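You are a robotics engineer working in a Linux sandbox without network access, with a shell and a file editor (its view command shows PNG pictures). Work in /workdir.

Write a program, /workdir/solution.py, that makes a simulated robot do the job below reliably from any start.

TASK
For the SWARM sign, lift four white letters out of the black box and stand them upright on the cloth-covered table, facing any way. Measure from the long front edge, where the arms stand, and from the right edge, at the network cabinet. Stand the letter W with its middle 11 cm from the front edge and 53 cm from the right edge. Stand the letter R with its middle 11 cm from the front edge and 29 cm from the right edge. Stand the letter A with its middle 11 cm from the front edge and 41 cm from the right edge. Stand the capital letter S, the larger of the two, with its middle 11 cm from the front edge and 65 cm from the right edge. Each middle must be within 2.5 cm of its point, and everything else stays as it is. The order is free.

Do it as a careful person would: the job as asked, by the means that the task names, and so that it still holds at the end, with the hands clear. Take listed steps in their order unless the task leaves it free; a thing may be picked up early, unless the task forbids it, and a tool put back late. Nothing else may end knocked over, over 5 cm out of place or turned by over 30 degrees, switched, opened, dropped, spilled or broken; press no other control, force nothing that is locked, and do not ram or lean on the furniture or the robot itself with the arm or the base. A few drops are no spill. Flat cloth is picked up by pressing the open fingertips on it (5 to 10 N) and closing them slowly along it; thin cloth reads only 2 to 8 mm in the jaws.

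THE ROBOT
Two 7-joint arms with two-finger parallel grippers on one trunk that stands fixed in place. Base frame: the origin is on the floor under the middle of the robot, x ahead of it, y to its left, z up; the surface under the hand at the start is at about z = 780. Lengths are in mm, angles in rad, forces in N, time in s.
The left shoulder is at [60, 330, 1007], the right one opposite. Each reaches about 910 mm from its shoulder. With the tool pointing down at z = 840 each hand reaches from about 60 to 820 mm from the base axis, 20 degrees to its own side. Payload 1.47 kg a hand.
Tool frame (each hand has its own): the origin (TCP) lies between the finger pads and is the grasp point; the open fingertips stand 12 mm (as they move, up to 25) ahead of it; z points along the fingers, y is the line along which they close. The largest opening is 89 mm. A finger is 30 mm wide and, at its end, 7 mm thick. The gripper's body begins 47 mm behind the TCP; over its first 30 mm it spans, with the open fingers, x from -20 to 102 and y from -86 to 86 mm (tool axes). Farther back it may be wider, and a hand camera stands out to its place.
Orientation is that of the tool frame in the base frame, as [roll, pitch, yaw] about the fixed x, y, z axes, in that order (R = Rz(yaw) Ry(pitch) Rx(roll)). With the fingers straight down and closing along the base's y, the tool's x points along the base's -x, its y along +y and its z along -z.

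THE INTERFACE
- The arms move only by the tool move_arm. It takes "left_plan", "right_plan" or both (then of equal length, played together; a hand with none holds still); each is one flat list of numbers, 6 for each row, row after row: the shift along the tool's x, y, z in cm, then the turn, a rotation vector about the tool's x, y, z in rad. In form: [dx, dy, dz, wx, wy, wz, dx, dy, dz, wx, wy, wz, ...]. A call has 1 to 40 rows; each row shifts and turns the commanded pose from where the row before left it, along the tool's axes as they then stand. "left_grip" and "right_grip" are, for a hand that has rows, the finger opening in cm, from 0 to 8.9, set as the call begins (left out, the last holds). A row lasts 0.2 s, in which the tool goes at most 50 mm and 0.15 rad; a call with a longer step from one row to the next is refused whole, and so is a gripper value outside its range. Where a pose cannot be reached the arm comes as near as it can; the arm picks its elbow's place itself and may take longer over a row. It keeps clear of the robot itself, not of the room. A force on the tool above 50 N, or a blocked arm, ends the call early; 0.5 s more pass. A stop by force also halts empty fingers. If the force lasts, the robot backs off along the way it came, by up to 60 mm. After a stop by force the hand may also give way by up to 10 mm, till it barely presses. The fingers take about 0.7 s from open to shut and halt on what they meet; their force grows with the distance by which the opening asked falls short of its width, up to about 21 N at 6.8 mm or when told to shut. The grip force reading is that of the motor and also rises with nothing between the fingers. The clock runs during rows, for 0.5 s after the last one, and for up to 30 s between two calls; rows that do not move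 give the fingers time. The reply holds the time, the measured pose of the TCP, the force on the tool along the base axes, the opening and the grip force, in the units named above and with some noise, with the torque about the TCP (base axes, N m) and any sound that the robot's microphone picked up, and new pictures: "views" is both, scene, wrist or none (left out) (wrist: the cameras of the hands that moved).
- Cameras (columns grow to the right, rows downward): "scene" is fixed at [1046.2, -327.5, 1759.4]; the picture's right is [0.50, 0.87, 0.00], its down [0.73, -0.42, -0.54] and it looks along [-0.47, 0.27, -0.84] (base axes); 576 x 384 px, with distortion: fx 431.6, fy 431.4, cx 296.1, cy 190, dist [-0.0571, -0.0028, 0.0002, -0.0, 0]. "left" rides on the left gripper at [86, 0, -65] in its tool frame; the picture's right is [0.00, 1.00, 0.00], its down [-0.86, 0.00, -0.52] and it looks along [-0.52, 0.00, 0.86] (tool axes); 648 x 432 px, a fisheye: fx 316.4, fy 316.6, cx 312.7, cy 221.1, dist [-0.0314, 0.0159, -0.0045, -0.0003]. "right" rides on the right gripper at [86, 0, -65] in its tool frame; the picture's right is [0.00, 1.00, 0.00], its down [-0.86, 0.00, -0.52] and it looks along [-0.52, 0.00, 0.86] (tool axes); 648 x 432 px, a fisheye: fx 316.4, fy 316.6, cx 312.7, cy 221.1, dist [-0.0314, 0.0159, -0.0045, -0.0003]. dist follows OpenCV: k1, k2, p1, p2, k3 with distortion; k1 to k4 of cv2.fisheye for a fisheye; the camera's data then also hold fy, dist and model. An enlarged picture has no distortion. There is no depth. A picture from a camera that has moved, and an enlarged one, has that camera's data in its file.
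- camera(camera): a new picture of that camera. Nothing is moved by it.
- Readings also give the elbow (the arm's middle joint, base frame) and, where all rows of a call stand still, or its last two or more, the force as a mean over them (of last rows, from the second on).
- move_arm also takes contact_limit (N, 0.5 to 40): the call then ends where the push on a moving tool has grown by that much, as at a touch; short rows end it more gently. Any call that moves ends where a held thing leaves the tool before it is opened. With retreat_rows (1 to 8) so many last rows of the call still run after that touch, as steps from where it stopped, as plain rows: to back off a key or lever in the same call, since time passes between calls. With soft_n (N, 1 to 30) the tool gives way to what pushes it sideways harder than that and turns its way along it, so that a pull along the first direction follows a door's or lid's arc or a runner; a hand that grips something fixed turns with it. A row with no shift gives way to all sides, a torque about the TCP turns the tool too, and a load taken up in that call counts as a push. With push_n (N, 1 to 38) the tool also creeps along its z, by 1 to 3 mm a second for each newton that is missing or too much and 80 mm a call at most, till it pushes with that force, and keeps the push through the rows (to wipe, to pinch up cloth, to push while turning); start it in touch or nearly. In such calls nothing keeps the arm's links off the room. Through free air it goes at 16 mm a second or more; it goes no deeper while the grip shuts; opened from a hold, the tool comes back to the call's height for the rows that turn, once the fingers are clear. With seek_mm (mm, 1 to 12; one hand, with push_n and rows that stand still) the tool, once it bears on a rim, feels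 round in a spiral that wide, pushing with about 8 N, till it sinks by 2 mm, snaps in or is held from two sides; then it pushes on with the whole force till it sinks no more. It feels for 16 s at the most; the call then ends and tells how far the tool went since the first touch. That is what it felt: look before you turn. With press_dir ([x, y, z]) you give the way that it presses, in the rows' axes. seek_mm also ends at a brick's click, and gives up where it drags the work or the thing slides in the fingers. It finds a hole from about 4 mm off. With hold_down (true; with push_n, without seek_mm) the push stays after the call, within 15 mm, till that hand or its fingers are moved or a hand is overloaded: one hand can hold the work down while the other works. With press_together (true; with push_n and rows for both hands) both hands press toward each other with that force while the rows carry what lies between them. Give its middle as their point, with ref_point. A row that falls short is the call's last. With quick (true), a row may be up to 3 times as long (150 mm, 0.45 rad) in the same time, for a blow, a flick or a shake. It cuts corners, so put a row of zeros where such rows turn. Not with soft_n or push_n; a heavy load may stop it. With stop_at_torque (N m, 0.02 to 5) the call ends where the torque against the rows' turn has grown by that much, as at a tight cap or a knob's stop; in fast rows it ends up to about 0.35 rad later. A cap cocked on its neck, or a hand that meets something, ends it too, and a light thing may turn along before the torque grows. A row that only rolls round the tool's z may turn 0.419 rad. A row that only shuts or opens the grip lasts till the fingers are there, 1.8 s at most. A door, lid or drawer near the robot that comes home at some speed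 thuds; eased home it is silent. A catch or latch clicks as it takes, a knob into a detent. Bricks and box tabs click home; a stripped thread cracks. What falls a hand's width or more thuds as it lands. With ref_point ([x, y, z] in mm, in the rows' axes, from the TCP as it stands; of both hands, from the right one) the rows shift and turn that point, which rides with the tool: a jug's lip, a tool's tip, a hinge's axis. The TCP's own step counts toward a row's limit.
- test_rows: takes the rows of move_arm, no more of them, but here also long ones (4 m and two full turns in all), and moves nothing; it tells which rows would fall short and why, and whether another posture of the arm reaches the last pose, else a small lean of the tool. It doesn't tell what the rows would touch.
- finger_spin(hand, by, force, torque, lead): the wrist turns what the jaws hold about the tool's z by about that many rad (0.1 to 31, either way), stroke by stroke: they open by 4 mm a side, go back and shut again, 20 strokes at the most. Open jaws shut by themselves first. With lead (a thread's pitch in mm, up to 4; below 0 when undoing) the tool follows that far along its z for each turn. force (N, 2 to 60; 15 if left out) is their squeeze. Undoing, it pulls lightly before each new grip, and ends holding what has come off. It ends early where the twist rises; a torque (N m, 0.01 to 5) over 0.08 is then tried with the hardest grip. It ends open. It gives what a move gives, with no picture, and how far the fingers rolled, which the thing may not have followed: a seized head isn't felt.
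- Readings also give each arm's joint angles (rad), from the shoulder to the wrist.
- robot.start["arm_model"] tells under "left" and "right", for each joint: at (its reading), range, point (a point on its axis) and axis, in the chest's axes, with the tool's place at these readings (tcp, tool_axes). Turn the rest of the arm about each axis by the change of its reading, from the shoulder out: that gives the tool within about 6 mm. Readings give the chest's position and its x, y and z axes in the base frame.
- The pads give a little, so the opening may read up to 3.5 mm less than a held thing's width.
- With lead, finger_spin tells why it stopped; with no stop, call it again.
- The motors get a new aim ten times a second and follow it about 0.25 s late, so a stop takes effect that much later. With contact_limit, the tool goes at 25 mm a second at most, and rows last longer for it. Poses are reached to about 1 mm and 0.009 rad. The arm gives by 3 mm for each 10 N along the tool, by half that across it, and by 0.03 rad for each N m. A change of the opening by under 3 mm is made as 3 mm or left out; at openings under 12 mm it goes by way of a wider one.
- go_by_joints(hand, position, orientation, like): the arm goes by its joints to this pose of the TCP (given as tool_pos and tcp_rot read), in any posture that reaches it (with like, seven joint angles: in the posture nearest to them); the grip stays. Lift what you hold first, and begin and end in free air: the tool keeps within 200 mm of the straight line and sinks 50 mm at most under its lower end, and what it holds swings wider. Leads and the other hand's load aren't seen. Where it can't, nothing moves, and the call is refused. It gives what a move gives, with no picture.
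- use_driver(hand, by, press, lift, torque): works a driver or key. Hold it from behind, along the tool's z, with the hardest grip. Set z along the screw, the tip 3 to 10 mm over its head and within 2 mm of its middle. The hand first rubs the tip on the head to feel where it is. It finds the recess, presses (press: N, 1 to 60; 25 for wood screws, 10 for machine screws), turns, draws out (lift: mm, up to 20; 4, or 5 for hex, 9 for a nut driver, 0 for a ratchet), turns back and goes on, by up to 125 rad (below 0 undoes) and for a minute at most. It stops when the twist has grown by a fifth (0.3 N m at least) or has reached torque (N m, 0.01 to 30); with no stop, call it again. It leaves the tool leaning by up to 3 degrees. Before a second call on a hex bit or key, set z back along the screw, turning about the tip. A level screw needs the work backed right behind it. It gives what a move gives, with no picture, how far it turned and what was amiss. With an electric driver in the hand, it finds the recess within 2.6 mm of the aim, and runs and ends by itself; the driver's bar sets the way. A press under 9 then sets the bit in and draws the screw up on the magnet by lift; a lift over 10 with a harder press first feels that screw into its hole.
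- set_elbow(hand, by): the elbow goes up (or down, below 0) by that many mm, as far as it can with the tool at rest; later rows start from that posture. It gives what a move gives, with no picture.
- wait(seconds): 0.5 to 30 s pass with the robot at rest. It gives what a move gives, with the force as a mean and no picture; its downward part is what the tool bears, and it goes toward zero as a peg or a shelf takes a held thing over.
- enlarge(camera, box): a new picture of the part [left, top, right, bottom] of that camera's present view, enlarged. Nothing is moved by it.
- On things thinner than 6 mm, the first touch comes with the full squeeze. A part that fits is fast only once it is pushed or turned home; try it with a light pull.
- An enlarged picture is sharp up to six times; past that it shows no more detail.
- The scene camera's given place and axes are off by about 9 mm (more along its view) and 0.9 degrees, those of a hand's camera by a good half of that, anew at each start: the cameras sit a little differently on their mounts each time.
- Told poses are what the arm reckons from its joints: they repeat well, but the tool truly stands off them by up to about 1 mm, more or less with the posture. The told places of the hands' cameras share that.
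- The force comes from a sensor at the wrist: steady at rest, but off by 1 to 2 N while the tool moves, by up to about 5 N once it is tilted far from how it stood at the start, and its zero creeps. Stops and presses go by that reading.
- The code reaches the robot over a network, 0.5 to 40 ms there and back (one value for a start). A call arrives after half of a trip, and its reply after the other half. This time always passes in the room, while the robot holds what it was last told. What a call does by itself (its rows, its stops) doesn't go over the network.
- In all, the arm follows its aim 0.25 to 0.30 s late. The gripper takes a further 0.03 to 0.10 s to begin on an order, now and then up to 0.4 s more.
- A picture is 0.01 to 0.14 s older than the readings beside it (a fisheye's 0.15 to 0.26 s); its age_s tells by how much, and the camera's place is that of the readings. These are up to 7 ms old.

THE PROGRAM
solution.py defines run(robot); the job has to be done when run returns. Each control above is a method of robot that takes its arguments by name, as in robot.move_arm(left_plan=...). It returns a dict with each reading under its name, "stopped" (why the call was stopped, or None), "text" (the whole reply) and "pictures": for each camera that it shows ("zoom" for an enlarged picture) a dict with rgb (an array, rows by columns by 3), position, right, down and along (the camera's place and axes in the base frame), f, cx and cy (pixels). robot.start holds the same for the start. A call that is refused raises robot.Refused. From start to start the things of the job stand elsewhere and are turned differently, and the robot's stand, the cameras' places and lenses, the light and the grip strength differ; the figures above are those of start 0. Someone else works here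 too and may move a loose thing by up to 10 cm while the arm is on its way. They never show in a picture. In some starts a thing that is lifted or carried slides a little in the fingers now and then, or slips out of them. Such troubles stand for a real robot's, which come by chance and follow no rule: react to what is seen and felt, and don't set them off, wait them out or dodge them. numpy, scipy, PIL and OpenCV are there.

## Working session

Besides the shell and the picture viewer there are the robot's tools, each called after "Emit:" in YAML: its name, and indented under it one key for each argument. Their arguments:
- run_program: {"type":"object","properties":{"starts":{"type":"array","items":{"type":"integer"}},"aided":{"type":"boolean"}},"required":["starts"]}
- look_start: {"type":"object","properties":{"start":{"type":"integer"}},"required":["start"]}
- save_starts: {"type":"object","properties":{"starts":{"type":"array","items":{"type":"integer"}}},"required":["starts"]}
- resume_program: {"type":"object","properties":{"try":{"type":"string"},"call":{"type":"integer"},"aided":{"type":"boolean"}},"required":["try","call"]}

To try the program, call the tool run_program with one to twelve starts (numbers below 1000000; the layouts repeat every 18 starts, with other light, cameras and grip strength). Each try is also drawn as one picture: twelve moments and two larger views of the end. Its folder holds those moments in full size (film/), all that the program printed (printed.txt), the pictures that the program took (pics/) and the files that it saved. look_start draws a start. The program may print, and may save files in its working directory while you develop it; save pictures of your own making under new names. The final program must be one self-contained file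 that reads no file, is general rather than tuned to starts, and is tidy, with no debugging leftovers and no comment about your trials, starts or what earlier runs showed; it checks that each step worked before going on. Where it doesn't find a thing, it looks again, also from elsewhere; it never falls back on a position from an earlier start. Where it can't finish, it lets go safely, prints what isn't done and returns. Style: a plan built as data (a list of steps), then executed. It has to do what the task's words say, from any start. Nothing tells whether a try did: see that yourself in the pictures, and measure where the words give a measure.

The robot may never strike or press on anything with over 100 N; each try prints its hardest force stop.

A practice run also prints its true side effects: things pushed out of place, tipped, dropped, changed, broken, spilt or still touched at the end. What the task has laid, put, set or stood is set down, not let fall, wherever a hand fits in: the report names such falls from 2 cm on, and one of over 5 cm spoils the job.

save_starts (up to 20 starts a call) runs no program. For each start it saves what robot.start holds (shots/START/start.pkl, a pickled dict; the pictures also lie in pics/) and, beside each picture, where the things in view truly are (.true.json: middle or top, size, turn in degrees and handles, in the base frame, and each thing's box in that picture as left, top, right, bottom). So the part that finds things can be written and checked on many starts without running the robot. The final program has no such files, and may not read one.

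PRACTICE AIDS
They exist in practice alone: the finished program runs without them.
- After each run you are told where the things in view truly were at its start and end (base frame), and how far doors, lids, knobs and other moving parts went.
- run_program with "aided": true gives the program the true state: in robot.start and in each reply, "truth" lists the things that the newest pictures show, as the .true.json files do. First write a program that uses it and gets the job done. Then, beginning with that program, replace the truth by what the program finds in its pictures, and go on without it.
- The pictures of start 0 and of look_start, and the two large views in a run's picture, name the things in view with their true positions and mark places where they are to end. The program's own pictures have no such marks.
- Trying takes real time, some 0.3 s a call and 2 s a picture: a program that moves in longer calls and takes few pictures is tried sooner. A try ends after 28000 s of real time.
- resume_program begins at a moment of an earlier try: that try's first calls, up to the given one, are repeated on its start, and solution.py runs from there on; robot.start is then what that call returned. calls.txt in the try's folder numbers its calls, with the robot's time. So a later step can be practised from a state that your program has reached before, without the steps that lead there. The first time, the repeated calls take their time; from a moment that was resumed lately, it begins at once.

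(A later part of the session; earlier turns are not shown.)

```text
truly, at the end (base frame, mm): letter w middle [469.0, 9.0, 810.0], turned 1.0 degrees; table's front strip top [509.0, 82.0, 780.0], turned -90.0 degrees; letter r middle [469.0, -231.0, 810.0], turned -179.0 degrees; letter a middle [469.0, -111.0, 810.0], turned -179.0 degrees; capital letter s middle [468.0, 128.0, 810.0], turned -3.0 degrees; letter box middle [690.0, -181.0, 827.0], turned -90.0 degrees; small letter s middle [726.0, -170.0, 844.0], turned -2.0 degrees
, -1.735] 580 
   truth letter r [668.0, -199.0, 925.0] -89.0 0
go 78.8 right [ 470.  -230.5  952.9] err [0.2 0.8 0. ] 0.006 None [0.2, -0.3, -0.4] 40.0 26.3 [1.824, 0.815, -1.871, 2.175, 0.785, 1.354, -0.4] 396 
   truth letter r [469.0, -231.0, 925.0] -179.0 0
go 80.4 right [ 470.  -230.5  858.9] err [-0.2  0.2 -0.2] 0.007 None [0.3, 0.0, -0.3] 40.0 25.9 [1.735, 0.829, -1.632, 2.302, 0.946, 1.141, -0.463] 360 
   truth letter r [469.0, -231.0, 831.0] -179.0 0
go 83.4 right [ 470.  -230.5  834.9] err [0.3 0.1 3.3] 0.002 stopped in row 12 (right hand): the force on the tool changed by as much as was asked; the commanded pose now lies on the row's line, as far along as the tool got [0.2, 0.1, 0.2] 40.0 26.2 [1.7, 0.827, -1.566, 2.316, 0.983, 1.093, -0.487] 354 
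   truth letter r [469.0, -231.0, 810.0] -179.0 0
grip 60 59.5 0.1 [0.1, 0.1, 0.0]
go 85.4 right [ 470.  -230.5  952.9] err [0.1 0.5 0.3] 0.004 None [0.1, -0.1, 0.0] 59.5 0.1 [1.831, 0.803, -1.876, 2.182, 0.784, 1.344, -0.401] 396 
go 88.5 right [ 702. -112.  940.] err [-0.5  0.4 -1.4] 0.003 None [0.0, 0.1, 0.0] 53.8 0.0 [0.714, 0.984, -0.899, 0.876, 0.709, 1.527, -1.454] 628 
go 91.5 right [ 702.  -112.   880.9] err [-0.7 -0.2 -0.2] 0.004 None [0.1, -0.4, -0.1] 53.8 0.1 [0.777, 1.025, -0.916, 1.023, 0.756, 1.398, -1.501] 614 
grip 0 40.0 25.7 [-0.1, 0.0, 0.1]
go 94.3 right [ 702.  -112.   952.9] err [-0.1 -0.3 -0.3] 0.005 None [0.2, -0.2, -0.8] 40.0 25.9 [0.682, 0.988, -0.892, 0.812, 0.705, 1.574, -1.436] 632 
   truth capital letter s [702.0, -112.0, 924.0] -93.0 0
go 97.4 right [470.  129.5 952.9] err [-0.1  0.8  0. ] 0.003 None [0.0, 0.0, -0.5] 40.0 26.1 [1.374, 0.642, -0.77, 1.361, 0.445, 1.311, -2.494] 573 
   truth capital letter s [468.0, 129.0, 924.0] -3.0 0
go 98.9 right [470.  129.5 858.9] err [ 1.3 -0.6  0.8] 0.005 None [0.2, 0.0, 0.1] 40.0 25.9 [1.372, 0.723, -0.717, 1.51, 0.51, 1.098, -2.541] 549 
   truth capital letter s [470.0, 128.0, 831.0] -3.0 0
go 102.0 right [470.  129.5 834.9] err [-0.4 -0.4  3.8] 0.007 stopped in row 13 (right hand): the force on the tool changed by as much as was asked; the commanded pose now lies on the row's line, as far along as the tool got [0.3, -0.1, 0.3] 40.0 25.4 [1.363, 0.742, -0.691, 1.534, 0.518, 1.052, -2.553] 545 
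   truth capital letter s [468.0, 128.0, 810.0] -3.0 0
grip 60 59.5 0.0 [0.2, 0.1, 0.1]
go 104.1 right [470.  129.5 952.9] err [0.5 0.  0.2] 0.005 None [0.1, -0.2, -0.3] 59.5 0.0 [1.353, 0.641, -0.747, 1.349, 0.436, 1.321, -2.489] 573

start 5: the program ran to its end; ended at 105 s after 55 calls; force stops 0; side effects: none; picture: runs/005_start5/film.png
truly, at the start (base frame, mm): letter w middle [644.0, 65.0, 852.0], turned -89.0 degrees; table's front strip top [459.0, 82.0, 780.0], turned -90.0 degrees; letter r middle [599.0, 188.0, 852.0], turned -89.0 degrees; letter a middle [611.0, 130.0, 852.0], turned 1.0 degrees; capital letter s middle [652.0, 185.0, 852.0], turned -93.0 degrees; small letter s middle [676.0, 127.0, 844.0], turned -2.0 degrees; letter box middle [640.0, 116.0, 827.0], turned -90.0 degrees
truly, at the end (base frame, mm): letter w middle [420.0, 9.0, 810.0], turned -179.0 degrees; table's front strip top [459.0, 82.0, 780.0], turned -90.0 degrees; letter r middle [420.0, -231.0, 810.0], turned -179.0 degrees; letter a middle [420.0, -111.0, 810.0], turned -178.0 degrees; capital letter s middle [421.0, 131.0, 810.0], turned 177.0 degrees; letter box middle [640.0, 116.0, 827.0], turned -90.0 degrees; small letter s middle [676.0, 127.0, 844.0], turned -2.0 degrees
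895, 0.798, 0.166, 1.201, -0.129, 1.15, -2.068] 598 
   truth letter r [420.0, -231.0, 825.0] -179.0 3
EVENT slid letter r [ 0.1 -0.2  5.5] 3
go 83.4 left [ 420.  -230.5  834.9] err [ 0.7 -0.6 10.4] 0.007 stopped in row 9 (left hand): the force on the tool changed by as much as was asked; the commanded pose now lies on the row's line, as far along as the tool got [0.1, -0.1, 0.6] 40.0 27.6 [0.894, 0.815, 0.166, 1.211, -0.134, 1.122, -2.065] 595 
   truth letter r [421.0, -231.0, 811.0] -179.0 3
EVENT slid letter r [-0.2  0.2  5.4] 3
grip 60 60.4 0.1 [0.1, 0.0, 0.2]
   truth letter r [420.0, -231.0, 810.0] -179.0 0
go 86.4 left [ 420.  -230.5  952.9] err [ 0.3 -0.5 -0.5] 0.002 None [-0.3, -0.1, -0.2] 60.4 0.0 [0.899, 0.768, 0.187, 0.984, -0.131, 1.4, -2.065] 621 
go 89.3 left [652. 185. 940.] err [ 2.2 -1.3  1.3] 0.008 None [-0.2, -0.5, -0.1] 54.4 0.1 [0.386, 0.517, -0.19, 1.422, 0.094, 1.213, -1.443] 563 
go 93.3 left [652.  185.  880.9] err [-0.2  0.2  2. ] 0.006 None [0.0, -0.2, 0.1] 54.4 0.1 [0.405, 0.555, -0.209, 1.536, 0.12, 1.066, -1.454] 547 
grip 0 40.0 27.9 [-0.1, -0.3, 2.1]
go 96.0 left [652.  185.  952.9] err [-0.5  0.   0. ] 0.008 None [0.3, -0.3, -0.1] 40.0 27.6 [0.398, 0.496, -0.206, 1.424, 0.098, 1.229, -1.438] 567 
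   truth capital letter s [651.0, 185.0, 920.0] -93.0 3
EVENT slid capital letter s [0.2 0.7 4. ] 3
go 99.0 left [420.  129.5 952.9] err [0.2 0.9 0.5] 0.012 None [0.2, -0.4, -0.5] 40.0 27.9 [0.489, -0.171, 0.012, 2.265, 0.012, 1.054, -2.702] 387 
   truth capital letter s [420.0, 130.0, 920.0] 177.0 2
EVENT slid capital letter s [-0.2 -0.2  4.5] 2
go 100.5 left [420.  129.5 858.9] err [-0.1  0.2  0.1] 0.004 None [0.3, 0.0, -0.3] 40.0 27.7 [0.487, -0.028, 0.021, 2.414, -0.002, 0.756, -2.688] 350 
   truth capital letter s [420.0, 130.0, 826.0] 177.0 3
EVENT slid capital letter s [-0.   0.3  4.1] 3
go 103.1 left [420.  129.5 834.9] err [ 0.5 -0.2  8.9] 0.004 stopped in row 10 (left hand): the force on the tool changed by as much as was asked; the commanded pose now lies on the row's line, as far along as the tool got [0.1, -0.1, 0.6] 40.0 27.8 [0.487, 0.007, 0.023, 2.424, -0.002, 0.709, -2.688] 344 
   truth capital letter s [421.0, 130.0, 811.0] 177.0 3
EVENT slid capital letter s [-0.4  0.7  3.9] 3
grip 60 59.6 0.1 [0.2, -0.4, 0.4]
   truth capital letter s [421.0, 131.0, 810.0] 177.0 0
go 105.2 left [420.  129.5 952.9] err [0.  0.2 0. ] 0.005 None [-0.1, 0.0, 0.0] 59.6 0.1 [0.482, -0.178, 0.024, 2.274, 0.003, 1.04, -2.691] 387

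start 6: the program ran to its end; ended at 159 s after 90 calls; force stops 0; side effects: none; picture: runs/005_start6/film.png
truly, at the start (base frame, mm): letter w middle [694.0, 72.0, 852.0], turned -89.0 degrees; table's front strip top [509.0, 182.0, 780.0], turned -90.0 degrees; letter r middle [649.0, 195.0, 852.0], turned -89.0 degrees; letter a middle [661.0, 137.0, 852.0], turned 1.0 degrees; capital letter s middle [702.0, 192.0, 852.0], turned -93.0 degrees; letter box middle [690.0, 123.0, 827.0], turned -90.0 degrees; small letter s middle [726.0, 134.0, 844.0], turned -2.0 degrees
truly, at the end (base frame, mm): letter w middle [694.0, 72.0, 852.0], turned -89.0 degrees; table's front strip top [509.0, 182.0, 780.0], turned -90.0 degrees; letter r middle [649.0, 195.0, 852.0], turned -89.0 degrees; letter a middle [661.0, 137.0, 852.0], turned 1.0 degrees; capital letter s middle [702.0, 192.0, 852.0], turned -93.0 degrees; letter box middle [690.0, 123.0, 827.0], turned -90.0 degrees; small letter s middle [726.0, 134.0, 844.0], turned -2.0 degrees
rce: 20.8
left_joint angles: [-2.217, -2.012, 0.623, 1.901, 1.428, 2.709, 3.06]
left_elbow: [255.0, 122.1, 919.9]
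left hand out of reach, approached as far as the arm can: row 1 (row 1: joint 2, 7 at its end (1 is at the shoulder); short by 19.0 mm and 0.052 rad)
right_tool_pos: [299.3, -400.3, 1099.4]
right_tcp_rot: [3.138, 0.0, 2.246]
right_wrist_force: [0.2, 0.4, -0.1]
right_moment: [-0.05, 0.03, 0.01]
right_gripper_width: 88.9
right_grip_force: 0.0
right_joint angles: [0.26, -0.831, -0.314, 2.288, -0.229, 1.655, -2.222]
right_elbow: [-112.0, -393.1, 1241.9]
left joints allow a turn about the tool's z of: [6.283, 0.0]
chest position: [-0.3, -0.1, 1007.2]
chest axes: [[1.0, 0.0, 0.0], [0.0, 1.0, 0.0], [0.0, 0.0, 1.0]]
EVENT lost capital letter s {'name': 'capital letter s', 'centre': [702.0, 192.0, 852.0], 'size': [53.0, 40.0, 60.0], 'yaw': -93.0, 'tilt': 0, 'foot_top_z': [822.0, 882.0]}
go 154.2 left [702. 192. 940.] err [-254.    58.3    6.9] 0.677 None [0.4, -0.3, -0.3] 54.4 0.1 [-2.217, -2.012, 0.623, 1.901, 1.428, 2.709, 3.06] 608 
go 155.8 left [702.  192.  880.9] err [-254.    58.3   66. ] 0.677 None [0.4, -0.2, -0.2] 54.4 0.2 [-2.217, -2.012, 0.623, 1.901, 1.428, 2.709, 3.06] 593 
grip 0 0.0 20.9 [0.4, -0.1, -0.3]
go 157.8 left [702.  192.  952.9] err [-254.    58.3   -6. ] 0.677 None [0.4, -0.3, -0.2] 0.0 20.7 [-2.217, -2.012, 0.623, 1.901, 1.428, 2.709, 3.06] 612 
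LOST time_s: 157.8
left_tool_pos: [448.0, 250.3, 946.9]
left_tcp_rot: [2.906, -0.122, -2.234]
left_wrist_force: [0.4, -0.3, -0.2]
left_moment: [0.02, 0.08, 0.02]
left_gripper_width: 0.0
left_grip_force: 20.7
left_joint angles: [-2.217, -2.012, 0.623, 1.901, 1.428, 2.709, 3.06]
left_elbow: [255.0, 122.1, 919.9]
left hand out of reach, approached as far as the arm can: row 1 (row 1: joint 2, 7 at its end (1 is at the shoulder); short by 19.0 mm and 0.052 rad)
right_tool_pos: [299.3, -400.3, 1099.4]
right_tcp_rot: [3.138, 0.0, 2.246]
right_wrist_force: [0.2, 0.3, -0.1]
right_moment: [-0.04, 0.02, 0.01]
right_gripper_width: 88.9
right_grip_force: 0.0
right_joint angles: [0.26, -0.831, -0.314, 2.288, -0.229, 1.655, -2.222]
right_elbow: [-112.0, -393.1, 1241.9]
left joints allow a turn about the tool's z of: [6.283, 0.0]
chest position: [-0.3, -0.1, 1007.2]
chest axes: [[1.0, 0.0, 0.0], [0.0, 1.0, 0.0], [0.0, 0.0, 1.0]]
EVENT lost capital letter s {'name': 'capital letter s', 'centre': [702.0, 192.0, 852.0], 'size': [53.0, 40.0, 60.0], 'yaw': -93.0, 'tilt': 0, 'foot_top_z': [822.0, 882.0]}

start 7: the program ran to its end; ended at 147 s after 95 calls; force stops 0; side effects: none; picture: runs/005_start7/film.png
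truly, at the start (base frame, mm): letter w middle [593.0, -57.0, 852.0], turned -89.0 degrees; table's front strip top [509.0, 132.0, 780.0], turned -90.0 degrees; letter r middle [548.0, 66.0, 852.0], turned -89.0 degrees; letter a middle [560.0, 8.0, 852.0], turned 1.0 degrees; capital letter s middle [601.0, 63.0, 852.0], turned -93.0 degrees; letter box middle [589.0, -6.0, 827.0], turned -90.0 degrees; small letter s middle [625.0, 5.0, 844.0], turned -2.0 degrees
truly, at the end (base frame, mm): letter w middle [626.0, -61.0, 852.0], turned -90.0 degrees; table's front strip top [509.0, 132.0, 780.0], turned -90.0 degrees; letter r middle [568.0, -20.0, 852.0], turned -89.0 degrees; letter a middle [471.0, -61.0, 810.0], turned 1.0 degrees; capital letter s middle [470.0, 180.0, 810.0], turned -5.0 degrees; small letter s middle [625.0, 5.0, 844.0], turned -2.0 degrees; letter box middle [589.0, -6.0, 827.0], turned -90.0 degrees
5, 952.0]
left_tcp_rot: [-3.138, -0.005, -1.618]
left_wrist_force: [0.2, -0.4, -0.2]
left_moment: [0.08, 0.01, -0.01]
left_gripper_width: 0.0
left_grip_force: 22.2
left_joint angles: [0.422, 0.463, 0.047, 1.464, -0.019, 1.21, -1.147]
left_elbow: [221.1, 255.0, 1245.9]
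right_tool_pos: [300.9, -399.5, 1100.2]
right_tcp_rot: [3.137, 0.0, 2.243]
right_wrist_force: [0.1, 0.0, 0.1]
right_moment: [-0.01, 0.01, -0.02]
right_gripper_width: 88.7
right_grip_force: 0.1
right_joint angles: [0.778, -1.011, -0.536, 2.257, -0.459, 1.796, -1.883]
right_elbow: [-81.1, -506.1, 1201.0]
left joints allow a turn about the tool's z of: [2.094, -4.538]
chest position: [-0.1, -0.1, 1007.0]
chest axes: [[1.0, 0.0, 0.0], [0.0, 1.0, 0.0], [0.0, 0.0, 1.0]]
stopped in row 4 (left hand): the held thing left the tool; the commanded pose is now the measured one
EVENT lost capital letter s {'name': 'capital letter s', 'centre': [595.0, 63.0, 852.0], 'size': [53.0, 40.0, 60.0], 'yaw': -95.0, 'tilt': 0, 'foot_top_z': [822.0, 882.0]}
go 130.9 left [595.  63. 940.] err [ 0.  -0.5  0.2] 0.003 None [0.5, -0.4, -0.3] 53.9 0.0 [0.421, 0.456, 0.054, 1.511, -0.026, 1.175, -1.18] 552 
go 133.9 left [595.   63.  880.9] err [-0.2  0.   0.1] 0.002 None [0.0, -0.3, -0.3] 53.9 0.1 [0.415, 0.508, 0.058, 1.604, -0.033, 1.03, -1.176] 536 
grip 0 40.0 28.2 [0.0, -0.2, -0.3]
go 136.7 left [595.   63.  952.9] err [-0.2  0.1  0. ] 0.002 None [-0.2, -0.4, -0.9] 40.0 27.6 [0.41, 0.449, 0.068, 1.487, -0.031, 1.21, -1.178] 556 
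   truth capital letter s [595.0, 63.0, 924.0] -95.0 0
go 139.7 left [470.  179.5 952.9] err [ 0.3 -0.9  0.1] 0.004 None [0.4, 0.1, -0.8] 40.0 27.4 [0.421, -0.089, -0.066, 2.182, -0.005, 1.052, 0.272] 409 
   truth capital letter s [470.0, 178.0, 924.0] -5.0 0
go 141.2 left [470.  179.5 858.9] err [-0.5  0.3  0.7] 0.01 None [0.4, 0.0, -0.6] 40.0 28.0 [0.412, 0.045, -0.061, 2.321, 0.007, 0.777, 0.269] 374 
   truth capital letter s [470.0, 180.0, 830.0] -4.0 0
go 144.3 left [470.  179.5 834.9] err [-0.3  0.2  4.4] 0.005 stopped in row 13 (left hand): the force on the tool changed by as much as was asked; the commanded pose now lies on the row's line, as far along as the tool got [0.0, 0.4, 0.1] 40.0 28.2 [0.412, 0.086, -0.059, 2.344, 0.002, 0.709, 0.265] 368 
   truth capital letter s [470.0, 180.0, 810.0] -5.0 0
grip 60 59.5 0.0 [0.1, 0.0, 0.0]
go 146.5 left [470.  179.5 952.9] err [-0.2  0.7  0.4] 0.003 None [0.2, -0.1, -0.5] 59.5 0.0 [0.403, -0.096, -0.052, 2.19, -0.003, 1.044, 0.267] 409

start 8: the program ran to its end; ended at 100 s after 58 calls; force stops 0; side effects: letter s tipped; letter s was dropped, not set down; capital letter s was let fall 9 cm into its place; picture: runs/005_start8/film.png
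truly, at the start (base frame, mm): letter w middle [694.0, -180.0, 852.0], turned -89.0 degrees; table's front strip top [509.0, 132.0, 780.0], turned -90.0 degrees; letter r middle [649.0, -57.0, 852.0], turned -89.0 degrees; letter a middle [661.0, -115.0, 852.0], turned 1.0 degrees; capital letter s middle [702.0, -60.0, 852.0], turned -93.0 degrees; letter box middle [690.0, -129.0, 827.0], turned -90.0 degrees; small letter s middle [726.0, -118.0, 844.0], turned -2.0 degrees
truly, at the end (base frame, mm): letter w middle [472.0, 59.0, 810.0], turned 1.0 degrees; table's front strip top [509.0, 132.0, 780.0], turned -90.0 degrees; letter r middle [469.0, -180.0, 810.0], turned -179.0 degrees; letter a middle [469.0, -60.0, 810.0], turned 180.0 degrees; capital letter s middle [661.0, 64.0, 800.0], turned -59.0 degrees; small letter s middle [726.0, -116.0, 844.0], turned -2.0 degrees; letter box middle [690.0, -129.0, 827.0], turned -90.0 degrees; letter m middle [1011.0, 62.0, 810.0], turned -98.0 degrees
-0.1] 0.004 None [-0.4, 0.3, -0.8] 40.0 21.9 [2.157, -0.232, -1.787, 2.309, -0.316, 0.81, 0.571] 374 
   truth letter r [470.0, -180.0, 826.0] -179.0 2
EVENT slid letter r [-0.3 -0.1  3.9] 2
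go 80.2 right [ 470.  -180.5  834.9] err [0.3 0.1 9.4] 0.003 stopped in row 10 (right hand): the force on the tool changed by as much as was asked; the commanded pose now lies on the row's line, as far along as the tool got [-0.3, 0.0, 0.9] 40.0 21.6 [2.229, -0.276, -1.864, 2.32, -0.38, 0.78, 0.614] 368 
   truth letter r [470.0, -180.0, 811.0] -179.0 2
EVENT slid letter r [-0.2 -0.5  4.4] 2
grip 60 59.6 0.0 [-0.1, 0.1, 0.0]
   truth letter r [469.0, -180.0, 810.0] -179.0 0
go 82.2 right [ 470.  -180.5  952.9] err [-0.7 -0.8 -0.1] 0.008 None [-0.6, -0.1, -0.1] 59.6 0.0 [1.627, -0.3, -1.196, 2.187, -0.311, 1.08, 0.579] 409 
go 85.2 right [701.8 -64.1 940. ] err [ 0.4 -0.2 -1.3] 0.009 None [-0.3, 0.2, 0.1] 54.5 0.0 [3.035, -1.073, -2.037, 0.88, -0.764, 1.464, -0.874] 625 
go 88.1 right [701.8 -64.1 880.5] err [ 0.9  0.9 -0.4] 0.004 None [-0.2, -0.1, 0.1] 54.5 0.1 [2.967, -1.119, -2.044, 1.038, -0.813, 1.318, -0.833] 612 
grip 0 40.0 22.1 [-0.4, -0.2, 0.4]
go 90.5 right [701.8 -64.1 952.5] err [-0.5  0.2 -0.1] 0.004 None [-0.3, 0.0, -0.5] 40.0 22.0 [3.032, -1.063, -2.009, 0.874, -0.784, 1.484, -0.866] 629 
   truth capital letter s [701.0, -60.0, 902.0] -93.0 2
EVENT slid capital letter s [-4.  -0.7 21.5] 2
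go 92.1 right [474.1 179.3 952.5] err [ 152.4 -163.7   -0. ] 1.054 None [-0.3, 0.1, -0.5] 40.0 22.2 [3.058, -1.182, -1.648, 1.0, -1.084, 1.648, -1.094] 638 
   truth capital letter s [625.0, 18.0, 903.0] -63.0 1
   truth small letter s [726.0, -116.0, 844.0] -2.0 0
EVENT slid capital letter s [-3.  -0.7 20.6] 1
go 92.8 right [474.1 179.3 858.5] err [ 144.5 -156.5   89.7] 1.005 None [-0.3, -0.1, -0.3] 40.0 21.7 [3.056, -1.185, -1.644, 1.028, -1.086, 1.641, -1.122] 616 
   truth capital letter s [618.0, 25.0, 898.0] -60.0 1
EVENT slid capital letter s [-3.6  0.  21.2] 1
go 98.3 right [474.1 179.3 834.5] err [ 139.1 -147.   102.1] 0.93 None [-0.2, -0.2, 0.2] 40.0 21.3 [3.067, -1.257, -1.557, 1.038, -1.187, 1.676, -1.157] 612 
   truth capital letter s [612.0, 34.0, 887.0] -56.0 1
EVENT slid capital letter s [-3.7 -0.7 20.6] 1
grip 60 59.6 0.0 [-0.2, -0.2, 0.4]
   truth capital letter s [661.0, 64.0, 800.0] -59.0 90
go 100.1 right [474.1 179.3 952.5] err [ 139.2 -147.1  -15.8] 0.929 None [-0.1, -0.2, 0.4] 59.6 0.1 [3.067, -1.257, -1.557, 1.038, -1.187, 1.676, -1.157] 638

start 9: the program ran to its end; ended at 123 s after 72 calls; force stops 0; side effects: none; picture: runs/005_start9/film.png
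truly, at the start (base frame, mm): letter w middle [694.0, -250.0, 852.0], turned -89.0 degrees; table's front strip top [509.0, 82.0, 780.0], turned -90.0 degrees; letter r middle [649.0, -127.0, 852.0], turned -89.0 degrees; letter a middle [661.0, -185.0, 852.0], turned 1.0 degrees; capital letter s middle [702.0, -130.0, 852.0], turned -93.0 degrees; letter box middle [690.0, -199.0, 827.0], turned -90.0 degrees; small letter s middle [726.0, -188.0, 844.0], turned -2.0 degrees
truly, at the end (base frame, mm): letter w middle [469.0, 10.0, 810.0], turned 1.0 degrees; table's front strip top [509.0, 82.0, 780.0], turned -90.0 degrees; letter r middle [466.0, -231.0, 810.0], turned -179.0 degrees; letter a middle [470.0, -111.0, 810.0], turned -179.0 degrees; capital letter s middle [723.0, -132.0, 852.0], turned -92.0 degrees; small letter s middle [719.0, -187.0, 844.0], turned 0.0 degrees; letter box middle [684.0, -198.0, 827.0], turned -88.0 degrees; letter m middle [1011.0, 12.0, 810.0], turned -98.0 degrees
 as was asked; the commanded pose now lies on the row's line, as far along as the tool got
go 114.6 right [ 726.7 -139.2  940. ] err [-0.5 -0.4  0.9] 0.002 None [-0.2, 0.1, -0.2] 54.4 0.1 [0.534, 0.909, -0.71, 0.944, 0.808, 1.443, -1.58] 622 
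go 115.5 right [ 724.9 -136.1  940. ] err [-0.1  0.  -0.5] 0.004 None [-0.2, 0.7, -0.3] 54.4 0.1 [0.545, 0.946, -0.728, 0.867, 0.75, 1.48, -1.545] 629 
go 118.2 right [ 724.9 -136.1  880.5] err [ 1.1 -0.5 17. ] 0.004 stopped in row 11 (right hand): the force on the tool changed by as much as was asked; the commanded pose now lies on the row's line, as far along as the tool got [0.4, 0.4, -0.3] 54.4 0.2 [0.569, 0.96, -0.703, 0.97, 0.75, 1.375, -1.58] 615 
EVENT moved during capital letter s deep {'name': 'capital letter s', 'centre': [725.0, -132.0, 852.0], 'size': [53.0, 40.0, 60.0], 'yaw': -92.0, 'tilt': 0, 'foot_top_z': [822.0, 882.0]} {'name': 'capital letter s', 'centre': [724.0, -132.0, 852.0], 'size': [53.0, 40.0, 60.0], 'yaw': -92.0, 'tilt': 0, 'foot_top_z': [822.0, 882.0]} stopped in row 11 (right hand): the force on the tool changed by as much as was asked; the commanded pose now lies on the row's line, as far along as the tool got
go 119.2 right [ 724.9 -136.1  940. ] err [-1.1 -0.5 -0.1] 0.007 None [-0.3, 0.4, -0.5] 54.4 0.1 [0.548, 0.925, -0.702, 0.897, 0.717, 1.457, -1.532] 629 
grip 0 0.0 23.0 [-0.4, 0.1, 0.0]
go 121.2 right [ 724.9 -136.1  952.5] err [ 0.   0.1 -0.8] 0.005 None [-0.4, 0.4, -0.2] 0.0 22.7 [0.511, 0.944, -0.688, 0.815, 0.717, 1.51, -1.518] 632 
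LOST time_s: 121.2
left_tool_pos: [300.2, 400.2, 1099.5]
left_tcp_rot: [3.139, -0.002, -2.243]
left_wrist_force: [-0.6, -0.7, 0.3]
left_moment: [0.09, -0.08, 0.01]
left_gripper_width: 88.8
left_grip_force: 0.1
left_joint angles: [0.55, -0.909, -0.454, 2.269, -0.356, 1.723, -2.039]
left_elbow: [-100.0, 455.0, 1224.1]
right_tool_pos: [724.9, -136.0, 951.7]
right_tcp_rot: [-3.14, -0.176, 1.54]
right_wrist_force: [-0.4, 0.4, -0.2]
right_moment: [-0.06, -0.04, -0.02]
right_gripper_width: 0.0
right_grip_force: 22.7
right_joint angles: [0.511, 0.944, -0.688, 0.815, 0.717, 1.51, -1.518]
right_elbow: [303.9, -231.1, 1145.9]
right joints allow a turn about the tool's z of: [4.538, -1.571]
chest position: [0.0, -0.1, 1006.8]
chest axes: [[1.0, 0.0, 0.0], [0.0, 1.0, 0.0], [0.0, 0.0, 1.0]]
EVENT lost capital letter s {'name': 'capital letter s', 'centre': [723.0, -132.0, 852.0], 'size': [53.0, 40.0, 60.0], 'yaw': -92.0, 'tilt': 0, 'foot_top_z': [822.0, 882.0]}

start 10: the program ran to its end; ended at 108 s after 55 calls; force stops 0; side effects: none; picture: runs/005_start10/film.png
truly, at the start (base frame, mm): letter w middle [644.0, 175.0, 852.0], turned -89.0 degrees; table's front strip top [459.0, 183.0, 780.0], turned -90.0 degrees; letter r middle [599.0, 298.0, 852.0], turned -89.0 degrees; letter a middle [611.0, 240.0, 852.0], turned 1.0 degrees; capital letter s middle [652.0, 295.0, 852.0], turned -93.0 degrees; letter box middle [640.0, 226.0, 827.0], turned -90.0 degrees; small letter s middle [676.0, 237.0, 844.0], turned -2.0 degrees
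truly, at the end (base frame, mm): letter w middle [420.0, 110.0, 810.0], turned -179.0 degrees; table's front strip top [459.0, 183.0, 780.0], turned -90.0 degrees; letter r middle [421.0, -130.0, 810.0], turned -179.0 degrees; letter a middle [420.0, -10.0, 810.0], turned -180.0 degrees; capital letter s middle [421.0, 230.0, 810.0], turned -3.0 degrees; letter box middle [640.0, 227.0, 827.0], turned -90.0 degrees; small letter s middle [676.0, 237.0, 844.0], turned -2.0 degrees
83, -1.489] 533 
   truth letter r [619.0, 208.0, 924.0] -89.0 1
go 80.4 left [ 420.  -129.5  952.9] err [-0.9 -0.1  0. ] 0.003 None [-0.2, 0.4, -0.6] 40.0 21.1 [1.04, 0.398, -0.161, 1.566, 0.061, 1.183, -2.255] 543 
   truth letter r [420.0, -130.0, 925.0] -179.0 1
go 82.0 left [ 420.  -129.5  858.9] err [ 0.  -0.3  0.2] 0.006 None [-0.3, 0.1, -0.8] 40.0 21.5 [1.051, 0.492, -0.173, 1.703, 0.105, 0.951, -2.285] 517 
   truth letter r [421.0, -130.0, 831.0] -179.0 1
go 85.1 left [ 420.  -129.5  834.9] err [-0.3 -0.2  3.8] 0.004 stopped in row 13 (left hand): the force on the tool changed by as much as was asked; the commanded pose now lies on the row's line, as far along as the tool got [0.0, 0.1, 0.0] 40.0 20.4 [1.047, 0.524, -0.164, 1.717, 0.099, 0.909, -2.279] 513 
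   truth letter r [421.0, -130.0, 810.0] -179.0 0
grip 60 59.5 0.2 [-0.2, 0.1, -0.1]
go 87.2 left [ 420.  -129.5  952.9] err [1.4 0.3 0. ] 0.005 None [-0.4, 0.2, -0.6] 59.5 0.0 [1.023, 0.405, -0.147, 1.553, 0.063, 1.194, -2.258] 543 
go 91.2 left [652. 295. 940.] err [ 1.4 -2.6 -1.2] 0.008 None [-0.2, 0.3, -0.4] 53.6 0.1 [0.513, 0.511, -0.583, 1.518, 0.297, 1.203, -1.747] 547 
go 95.0 left [652.  295.  880.9] err [0.  1.4 0.3] 0.005 None [-0.2, 0.1, 0.0] 53.6 0.0 [0.503, 0.557, -0.552, 1.62, 0.318, 1.056, -1.761] 531 
grip 0 40.0 21.1 [-0.2, 0.1, 0.0]
go 98.0 left [652.  295.  952.9] err [-0.3  0.8  0.7] 0.005 None [-0.3, 0.2, -0.6] 40.0 21.0 [0.515, 0.494, -0.593, 1.503, 0.288, 1.234, -1.738] 552 
   truth capital letter s [651.0, 294.0, 924.0] -93.0 1
go 101.0 left [420.  230.5 952.9] err [-0.6 -0.2 -1.1] 0.006 None [-0.2, -0.1, -0.3] 40.0 21.0 [0.848, -0.358, -0.531, 2.395, -0.208, 1.07, 0.389] 355 
   truth capital letter s [421.0, 230.0, 922.0] -3.0 0
go 102.5 left [420.  230.5 858.9] err [0.9 0.3 0.7] 0.005 None [0.0, -0.2, -0.2] 40.0 20.8 [0.848, -0.178, -0.581, 2.541, -0.148, 0.754, 0.332] 314 
   truth capital letter s [423.0, 231.0, 830.0] -3.0 1
go 105.5 left [420.  230.5 834.9] err [-0.7  0.1  4.7] 0.006 stopped in row 12 (left hand): the force on the tool changed by as much as was asked; the commanded pose now lies on the row's line, as far along as the tool got [0.1, -0.1, 0.2] 40.0 20.9 [0.852, -0.127, -0.59, 2.566, -0.103, 0.684, 0.295] 307 
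   truth capital letter s [421.0, 230.0, 810.0] -3.0 1
grip 60 59.5 0.0 [-0.1, -0.2, -0.2]
go 107.7 left [420.  230.5 952.9] err [ 0.3 -0.4 -0.1] 0.004 None [0.3, 0.1, -0.3] 59.5 0.2 [0.803, -0.349, -0.49, 2.393, -0.188, 1.066, 0.377] 355

start 11: the program ran to its end; ended at 116 s after 63 calls; force stops 0; side effects: letter r was dropped, not set down; letter r was let fall 9 cm into its place; picture: runs/005_start11/film.png
truly, at the start (base frame, mm): letter w middle [694.0, 136.0, 852.0], turned -89.0 degrees; table's front strip top [509.0, 132.0, 780.0], turned -90.0 degrees; letter r middle [649.0, 259.0, 852.0], turned -89.0 degrees; letter a middle [661.0, 201.0, 852.0], turned 1.0 degrees; capital letter s middle [702.0, 256.0, 852.0], turned -93.0 degrees; letter box middle [690.0, 187.0, 827.0], turned -90.0 degrees; small letter s middle [726.0, 198.0, 844.0], turned -2.0 degrees
truly, at the end (base frame, mm): letter w middle [471.0, 59.0, 810.0], turned -176.0 degrees; table's front strip top [509.0, 132.0, 780.0], turned -90.0 degrees; letter r middle [540.0, -82.0, 810.0], turned -154.0 degrees; letter a middle [469.0, -61.0, 810.0], turned -179.0 degrees; capital letter s middle [470.0, 179.0, 810.0], turned -3.0 degrees; letter box middle [690.0, 187.0, 827.0], turned -90.0 degrees; small letter s middle [726.0, 198.0, 844.0], turned -2.0 degrees
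-0.873, -2.009, 1.237, -0.775, 1.475, -0.906] 587 
   truth letter r [669.0, 167.0, 924.0] -89.0 0
go 87.2 left [ 470.  -180.5  952.9] err [ 64.8 114.1   0. ] 0.515 None [0.1, -0.1, -0.6] 39.9 22.9 [3.056, -1.131, -1.583, 1.293, -1.145, 1.672, -1.381] 610 
   truth letter r [536.0, -66.0, 924.0] -150.0 1
go 88.0 left [ 470.  -180.5  858.9] err [ 64.6 112.9  92.8] 0.515 None [0.2, 0.0, -0.4] 39.9 23.9 [3.058, -1.133, -1.585, 1.293, -1.147, 1.669, -1.379] 587 
   truth letter r [536.0, -68.0, 923.0] -150.0 1
go 96.2 left [ 470.  -180.5  834.9] err [ 68.6 100.8  94.5] 0.447 None [-0.4, -0.1, -0.4] 39.9 22.9 [3.06, -1.192, -1.576, 1.318, -1.208, 1.621, -1.428] 584 
   truth letter r [540.0, -81.0, 900.0] -154.0 3
EVENT slid letter r [-0.7 -0.7  0.6] 3
grip 60 59.5 0.0 [-0.3, -0.2, 0.0]
   truth letter r [540.0, -82.0, 810.0] -154.0 0
go 98.1 left [ 470.  -180.5  952.9] err [ 67.7 100.1 -23.3] 0.447 None [-0.4, 0.0, 0.1] 59.5 0.2 [3.06, -1.192, -1.574, 1.319, -1.208, 1.621, -1.426] 610 
go 100.7 left [702. 256. 940.] err [ 0.9 -1.3 -0.8] 0.009 None [-0.3, -0.5, 0.1] 53.5 0.1 [2.602, -1.157, -1.663, 1.117, -1.152, 1.67, -1.049] 598 
go 103.7 left [702.  256.  880.9] err [ 0.2  0.6 -0.7] 0.007 None [-0.1, -0.3, 0.0] 53.5 0.0 [2.545, -1.22, -1.703, 1.246, -1.201, 1.559, -0.995] 583 
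grip 0 39.9 23.3 [-0.1, 0.1, 0.0]
go 106.0 left [702.  256.  952.9] err [ 0.6  0.3 -0.1] 0.004 None [0.1, -0.1, -0.5] 39.9 22.8 [2.618, -1.133, -1.669, 1.086, -1.136, 1.693, -1.056] 602 
   truth capital letter s [703.0, 256.0, 925.0] -93.0 0
go 109.1 left [470.  179.5 952.9] err [-0.6  0.4 -1. ] 0.003 None [0.0, -0.3, -0.2] 39.9 22.9 [1.972, -0.826, -1.312, 2.133, -0.815, 1.365, 0.93] 409 
   truth capital letter s [469.0, 179.0, 924.0] -3.0 1
go 110.6 left [470.  179.5 858.9] err [ 0.2 -0.9 -0.3] 0.004 None [-0.3, -0.1, -0.2] 39.9 22.7 [2.059, -0.871, -1.543, 2.246, -0.974, 1.171, 0.997] 374 
   truth capital letter s [470.0, 178.0, 830.0] -3.0 0
go 113.7 left [470.  179.5 834.9] err [ 0.2 -0.1  3.4] 0.004 stopped in row 12 (left hand): the force on the tool changed by as much as was asked; the commanded pose now lies on the row's line, as far along as the tool got [-0.4, -0.1, 0.3] 39.9 22.7 [2.084, -0.874, -1.602, 2.26, -1.011, 1.127, 1.009] 368 
   truth capital letter s [470.0, 179.0, 810.0] -3.0 0
grip 60 59.5 0.0 [-0.1, -0.2, 0.0]
go 115.8 left [470.  179.5 952.9] err [-0.4  0.7  0.1] 0.003 None [0.2, -0.3, -0.1] 59.5 0.1 [1.976, -0.82, -1.316, 2.124, -0.808, 1.37, 0.925] 409

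start 12: the program ran to its end; ended at 109 s after 58 calls; force stops 0; side effects: none; picture: runs/005_start12/film.png
truly, at the start (base frame, mm): letter w middle [644.0, 0.0, 852.0], turned -89.0 degrees; table's front strip top [459.0, 132.0, 780.0], turned -90.0 degrees; letter r middle [599.0, 123.0, 852.0], turned -89.0 degrees; letter a middle [611.0, 65.0, 852.0], turned 1.0 degrees; capital letter s middle [652.0, 120.0, 852.0], turned -93.0 degrees; small letter s middle [676.0, 62.0, 844.0], turned -2.0 degrees; letter box middle [640.0, 51.0, 827.0], turned -90.0 degrees
truly, at the end (base frame, mm): letter w middle [422.0, 59.0, 810.0], turned -179.0 degrees; table's front strip top [459.0, 132.0, 780.0], turned -90.0 degrees; letter r middle [420.0, -180.0, 810.0], turned -179.0 degrees; letter a middle [420.0, -61.0, 810.0], turned 179.0 degrees; capital letter s middle [421.0, 182.0, 810.0], turned -3.0 degrees; letter box middle [640.0, 51.0, 827.0], turned -90.0 degrees; small letter s middle [676.0, 62.0, 844.0], turned -2.0 degrees
09, 1.337, -0.173, 1.262, -2.073] 582 
   truth letter r [419.0, -180.0, 922.0] -179.0 0
go 87.7 left [ 420.  -180.5  858.9] err [-0.6  0.6  0.4] 0.004 None [0.3, 0.3, 0.1] 40.0 28.1 [0.73, 0.644, 0.302, 1.478, -0.209, 1.049, -2.049] 558 
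   truth letter r [420.0, -180.0, 830.0] -179.0 0
go 90.8 left [ 420.  -180.5  834.9] err [0.  0.3 4.3] 0.006 stopped in row 13 (left hand): the force on the tool changed by as much as was asked; the commanded pose now lies on the row's line, as far along as the tool got [0.3, 0.5, 0.3] 40.0 27.6 [0.731, 0.672, 0.297, 1.494, -0.22, 1.009, -2.035] 554 
   truth letter r [420.0, -181.0, 810.0] -179.0 0
grip 60 59.5 0.1 [0.1, 0.5, -0.2]
go 93.0 left [ 420.  -180.5  952.9] err [-0.5 -0.2 -0.9] 0.008 None [0.2, 0.8, -0.4] 59.5 0.1 [0.724, 0.581, 0.335, 1.312, -0.19, 1.285, -2.066] 582 
go 95.8 left [652. 120. 940.] err [-0.4 -0.4  0. ] 0.006 None [0.2, 0.6, -0.1] 53.6 0.1 [0.344, 0.576, -0.005, 1.325, 0.009, 1.244, -1.283] 581 
go 98.8 left [652.  120.  880.9] err [ 0.2 -0.1 -0.1] 0.005 None [0.2, 0.5, 0.1] 53.6 0.1 [0.367, 0.62, -0.037, 1.426, 0.028, 1.1, -1.299] 565 
grip 0 40.0 27.9 [-0.1, 0.4, -0.2]
go 101.3 left [652.  120.  952.9] err [ 0.4  0.3 -0.4] 0.009 None [0.4, 0.4, -0.6] 40.0 0.2 [0.358, 0.571, -0.028, 1.297, 0.021, 1.276, -1.304] 585 
   truth capital letter s [652.0, 121.0, 916.0] -94.0 3
EVENT slid capital letter s [-0.9  0.3  7.6] 3
go 104.3 left [420.  179.5 952.9] err [-0.4 -0.3 -2.1] 0.008 None [0.3, 0.5, -0.3] 40.0 28.1 [0.468, -0.251, -0.063, 2.351, -0.026, 1.037, 0.37] 369 
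   truth capital letter s [419.0, 179.0, 913.0] -3.0 3
EVENT slid capital letter s [-0.8  0.4  8.9] 3
go 105.9 left [420.  179.5 858.9] err [ 0.3 -0.5  1.4] 0.004 None [0.2, 0.3, -0.1] 40.3 0.2 [0.461, -0.098, -0.065, 2.484, -0.007, 0.756, 0.351] 329 
   truth capital letter s [421.0, 181.0, 811.0] -3.0 3
EVENT slid capital letter s [ 0.7 -2.1 20.4] 3
go 106.8 left [420.  179.5 834.9] err [ 0.2 -0.4 25.4] 0.004 stopped in row 2 (left hand): the force on the tool changed by as much as was asked; the commanded pose now lies on the row's line, as far along as the tool got [0.3, 0.6, -0.3] 40.0 27.7 [0.461, -0.098, -0.065, 2.484, -0.007, 0.756, 0.351] 323 
EVENT slid capital letter s [ 0.9 -1.  20.4] 3
grip 60 59.5 0.0 [-0.1, 0.6, -0.1]
   truth capital letter s [421.0, 182.0, 810.0] -3.0 0
go 109.0 left [420.  179.5 952.9] err [-0.8  0.2  0.1] 0.008 None [0.0, 0.8, 0.0] 59.5 0.1 [0.452, -0.257, -0.054, 2.353, -0.014, 1.038, 0.349] 369
```

```bash
cd /workdir; for s in 0 1 2 4 5 6 7 8 9 10 11 12; do echo == $s; grep -h -E "^EVENT|left the tool" runs/005_start$s/printed.txt | sed -E "s/'name': '[a-z ]*', //g; s/'size': \[[0-9., ]*\], //g; s/, 'foot_top_z': \[[0-9., ]*\]//g; s/stopped in row ([0-9]*) .*force on the tool changed.*/TOUCH \1/" | cut -c1-190 | awk '!/slid/ || !seen[$3 $4]++' | head -9; done; grep -h "^go" runs/005_start6/printed.txt | head -4 | cut -c1-200;  grep -h "^go" runs/005_start11/printed.txt | sed -E 's/stopped in.*got//' | awk '{print $2, $(NF-7),$(NF-6),$(NF-5),$(NF-4),$(NF-3),$(NF-2),$(NF-1),$NF}' | awk 'NR%3==0' | head -12
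```

```text
== 0
== 1
EVENT slid letter a [-0.9 -0.2  5. ] 0
== 2
== 4
== 5
EVENT slid letter a [ 0.  -0.9  6.1] 0
EVENT slid letter r [-0.7 -0.3  5.2] 3
EVENT slid capital letter s [0.2 0.7 4. ] 3
== 6
EVENT lost letter w {'centre': [694.0, 72.0, 852.0], 'yaw': -89.0, 'tilt': 0}
EVENT lost letter w {'centre': [694.0, 72.0, 852.0], 'yaw': -89.0, 'tilt': 0}
EVENT lost letter a {'centre': [661.0, 137.0, 852.0], 'yaw': 1.0, 'tilt': 0}
EVENT lost letter a {'centre': [661.0, 137.0, 852.0], 'yaw': 1.0, 'tilt': 0}
EVENT lost letter a {'centre': [661.0, 137.0, 852.0], 'yaw': 1.0, 'tilt': 0}
EVENT lost letter r {'centre': [649.0, 195.0, 852.0], 'yaw': -89.0, 'tilt': 0}
EVENT lost letter r {'centre': [649.0, 195.0, 852.0], 'yaw': -89.0, 'tilt': 0}
EVENT lost letter r {'centre': [649.0, 195.0, 852.0], 'yaw': -89.0, 'tilt': 0}
EVENT lost capital letter s {'centre': [702.0, 192.0, 852.0], 'yaw': -93.0, 'tilt': 0}
== 7
EVENT moved during letter w deep {'centre': [593.0, -57.0, 852.0], 'yaw': -89.0, 'tilt': 0} {'centre': [624.0, -60.0, 852.0], 'yaw': -89.0, 'tilt': 0} TOUCH 10
EVENT moved during letter w deep {'centre': [624.0, -60.0, 852.0], 'yaw': -89.0, 'tilt': 0} {'centre': [624.0, -60.0, 852.0], 'yaw': -89.0, 'tilt': 0} TOUCH 12
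EVENT moved during letter w deep {'centre': [624.0, -60.0, 852.0], 'yaw': -89.0, 'tilt': 0} {'centre': [624.0, -60.0, 852.0], 'yaw': -89.0, 'tilt': 0} TOUCH 11
EVENT lost letter w {'centre': [624.0, -60.0, 852.0], 'yaw': -89.0, 'tilt': 0}
EVENT moved during letter w deep {'centre': [624.0, -60.0, 852.0], 'yaw': -89.0, 'tilt': 0} {'centre': [624.0, -60.0, 852.0], 'yaw': -89.0, 'tilt': 0} TOUCH 11
EVENT moved during letter w deep {'centre': [624.0, -60.0, 852.0], 'yaw': -89.0, 'tilt': 0} {'centre': [624.0, -60.0, 852.0], 'yaw': -89.0, 'tilt': 0} TOUCH 11
EVENT moved during letter w deep {'centre': [624.0, -60.0, 852.0], 'yaw': -89.0, 'tilt': 0} {'centre': [624.0, -60.0, 852.0], 'yaw': -89.0, 'tilt': 0} TOUCH 11
EVENT lost letter w {'centre': [624.0, -60.0, 852.0], 'yaw': -89.0, 'tilt': 0}
EVENT moved during letter r deep {'centre': [568.0, -20.0, 852.0], 'yaw': -89.0, 'tilt': 0} {'centre': [568.0, -20.0, 852.0], 'yaw': -89.0, 'tilt': 0} TOUCH 11
== 8
EVENT slid letter a [ 0.4  0.4 13.7] 1
EVENT slid letter r [-0.1  0.5  4. ] 2
EVENT slid capital letter s [-4.  -0.7 21.5] 2
== 9
EVENT slid letter a [-0.6 -0.7  6.2] 1
EVENT slid letter r [-1.2 -0.5  4.8] 2
EVENT moved during capital letter s deep {'centre': [732.0, -134.0, 852.0], 'yaw': -94.0, 'tilt': 0} {'centre': [730.0, -133.0, 852.0], 'yaw': -93.0, 'tilt': 0} TOUCH 11
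EVENT moved during capital letter s deep {'centre': [730.0, -133.0, 852.0], 'yaw': -93.0, 'tilt': 0} {'centre': [728.0, -133.0, 852.0], 'yaw': -93.0, 'tilt': 0} TOUCH 12
EVENT moved during capital letter s deep {'centre': [728.0, -133.0, 852.0], 'yaw': -93.0, 'tilt': 0} {'centre': [728.0, -133.0, 852.0], 'yaw': -93.0, 'tilt': 0} TOUCH 11
EVENT lost capital letter s {'centre': [728.0, -133.0, 852.0], 'yaw': -93.0, 'tilt': 0}
EVENT moved during capital letter s deep {'centre': [728.0, -133.0, 852.0], 'yaw': -93.0, 'tilt': 0} {'centre': [727.0, -133.0, 852.0], 'yaw': -93.0, 'tilt': 0} TOUCH 11
EVENT moved during capital letter s deep {'centre': [727.0, -133.0, 852.0], 'yaw': -93.0, 'tilt': 0} {'centre': [725.0, -132.0, 852.0], 'yaw': -92.0, 'tilt': 0} TOUCH 12
EVENT moved during capital letter s deep {'centre': [725.0, -132.0, 852.0], 'yaw': -92.0, 'tilt': 0} {'centre': [724.0, -132.0, 852.0], 'yaw': -92.0, 'tilt': 0} TOUCH 11
== 10
== 11
go 12.8 left [694.  136.  952.9] err [-1.1 -1.1 -2.1] 0.006 stopped in row 4 (left hand): the held thing left the tool; the commanded pose is now the measured one [-0.4, -0.1, -0.5] 0.0 18.7
stopped in row 4 (left hand): the held thing left the tool; the commanded pose is now the measured one
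EVENT lost letter w {'centre': [684.0, 140.0, 852.0], 'yaw': -86.0, 'tilt': 0}
EVENT slid letter w [-0.9  0.   2.8] 1
EVENT slid letter a [-0.6  0.6 15.4] 1
EVENT slid letter r [-0.7 -0.7  0.6] 3
== 12
EVENT slid letter w [ 0.1 -0.6  4.9] 1
EVENT moved during letter a shallow {'centre': [611.0, 65.0, 852.0], 'yaw': 1.0, 'tilt': 0} {'centre': [617.0, 36.0, 852.0], 'yaw': -1.0, 'tilt': 0} TOUCH 8
EVENT slid letter a [-0.1 -0.1  5.2] 0
EVENT slid capital letter s [-0.9  0.3  7.6] 3
go 2.6 right [ 300. -400. 1100.] err [-0.8 -0.4 -0.5] 0.006 None [0.4, 0.2, -0.3] 88.9 0.1 [0.258, -0.831, -0.316, 2.288, -0.229, 1.655, -2.222] 382 
go 5.0 left [694.   74.1 940. ] err [-153.9  162.8   46.7] 0.996 None [0.2, 0.1, 0.2] 54.0 0.0 [-2.002, -1.599, 0.946, 1.803, 1.471, 2.208, 3.058] 625 
go 6.6 left [694.   74.1 880.8] err [-153.9  162.8  105.7] 0.987 None [-0.1, -0.1, -0.2] 54.0 0.0 [-2.066, -1.684, 0.864, 1.803, 1.552, 2.302, 3.06] 611 
go 9.6 left [694.   74.1 952.8] err [-153.9  162.9   32.7] 0.987 None [0.3, -0.1, 0.0] 0.0 22.5 [-2.084, -1.707, 0.843, 1.805, 1.578, 2.328, 3.06] 629 
10.5 [2.979, -0.922, -2.328, 1.159, -0.648, 1.307, -0.948] 599
18.6 [2.918, -0.906, -2.272, 1.227, -0.674, 1.302, -0.878] 589
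25.9 [2.543, -0.675, -1.808, 2.063, -0.778, 1.047, -1.941] 427
35.8 [2.791, -0.663, -2.33, 1.388, -0.485, 1.297, 0.506] 568
41.4 [2.819, -0.723, -2.328, 1.422, -0.541, 1.23, 0.565] 562
44.9 [2.82, -0.689, -2.323, 1.382, -0.504, 1.283, 0.541] 570
52.2 [2.815, -0.681, -2.297, 1.346, -0.506, 1.333, 0.539] 577
60.2 [2.93, -0.986, -1.815, 1.724, -1.002, 1.281, -1.77] 496
67.7 [2.435, -0.836, -1.963, 1.559, -0.803, 1.292, -0.969] 536
73.5 [2.721, -0.911, -2.037, 1.342, -0.813, 1.365, -0.878] 572
78.3 [2.733, -0.885, -2.004, 1.274, -0.785, 1.443, -0.897] 583
87.2 [3.056, -1.131, -1.583, 1.293, -1.145, 1.672, -1.381] 610
```

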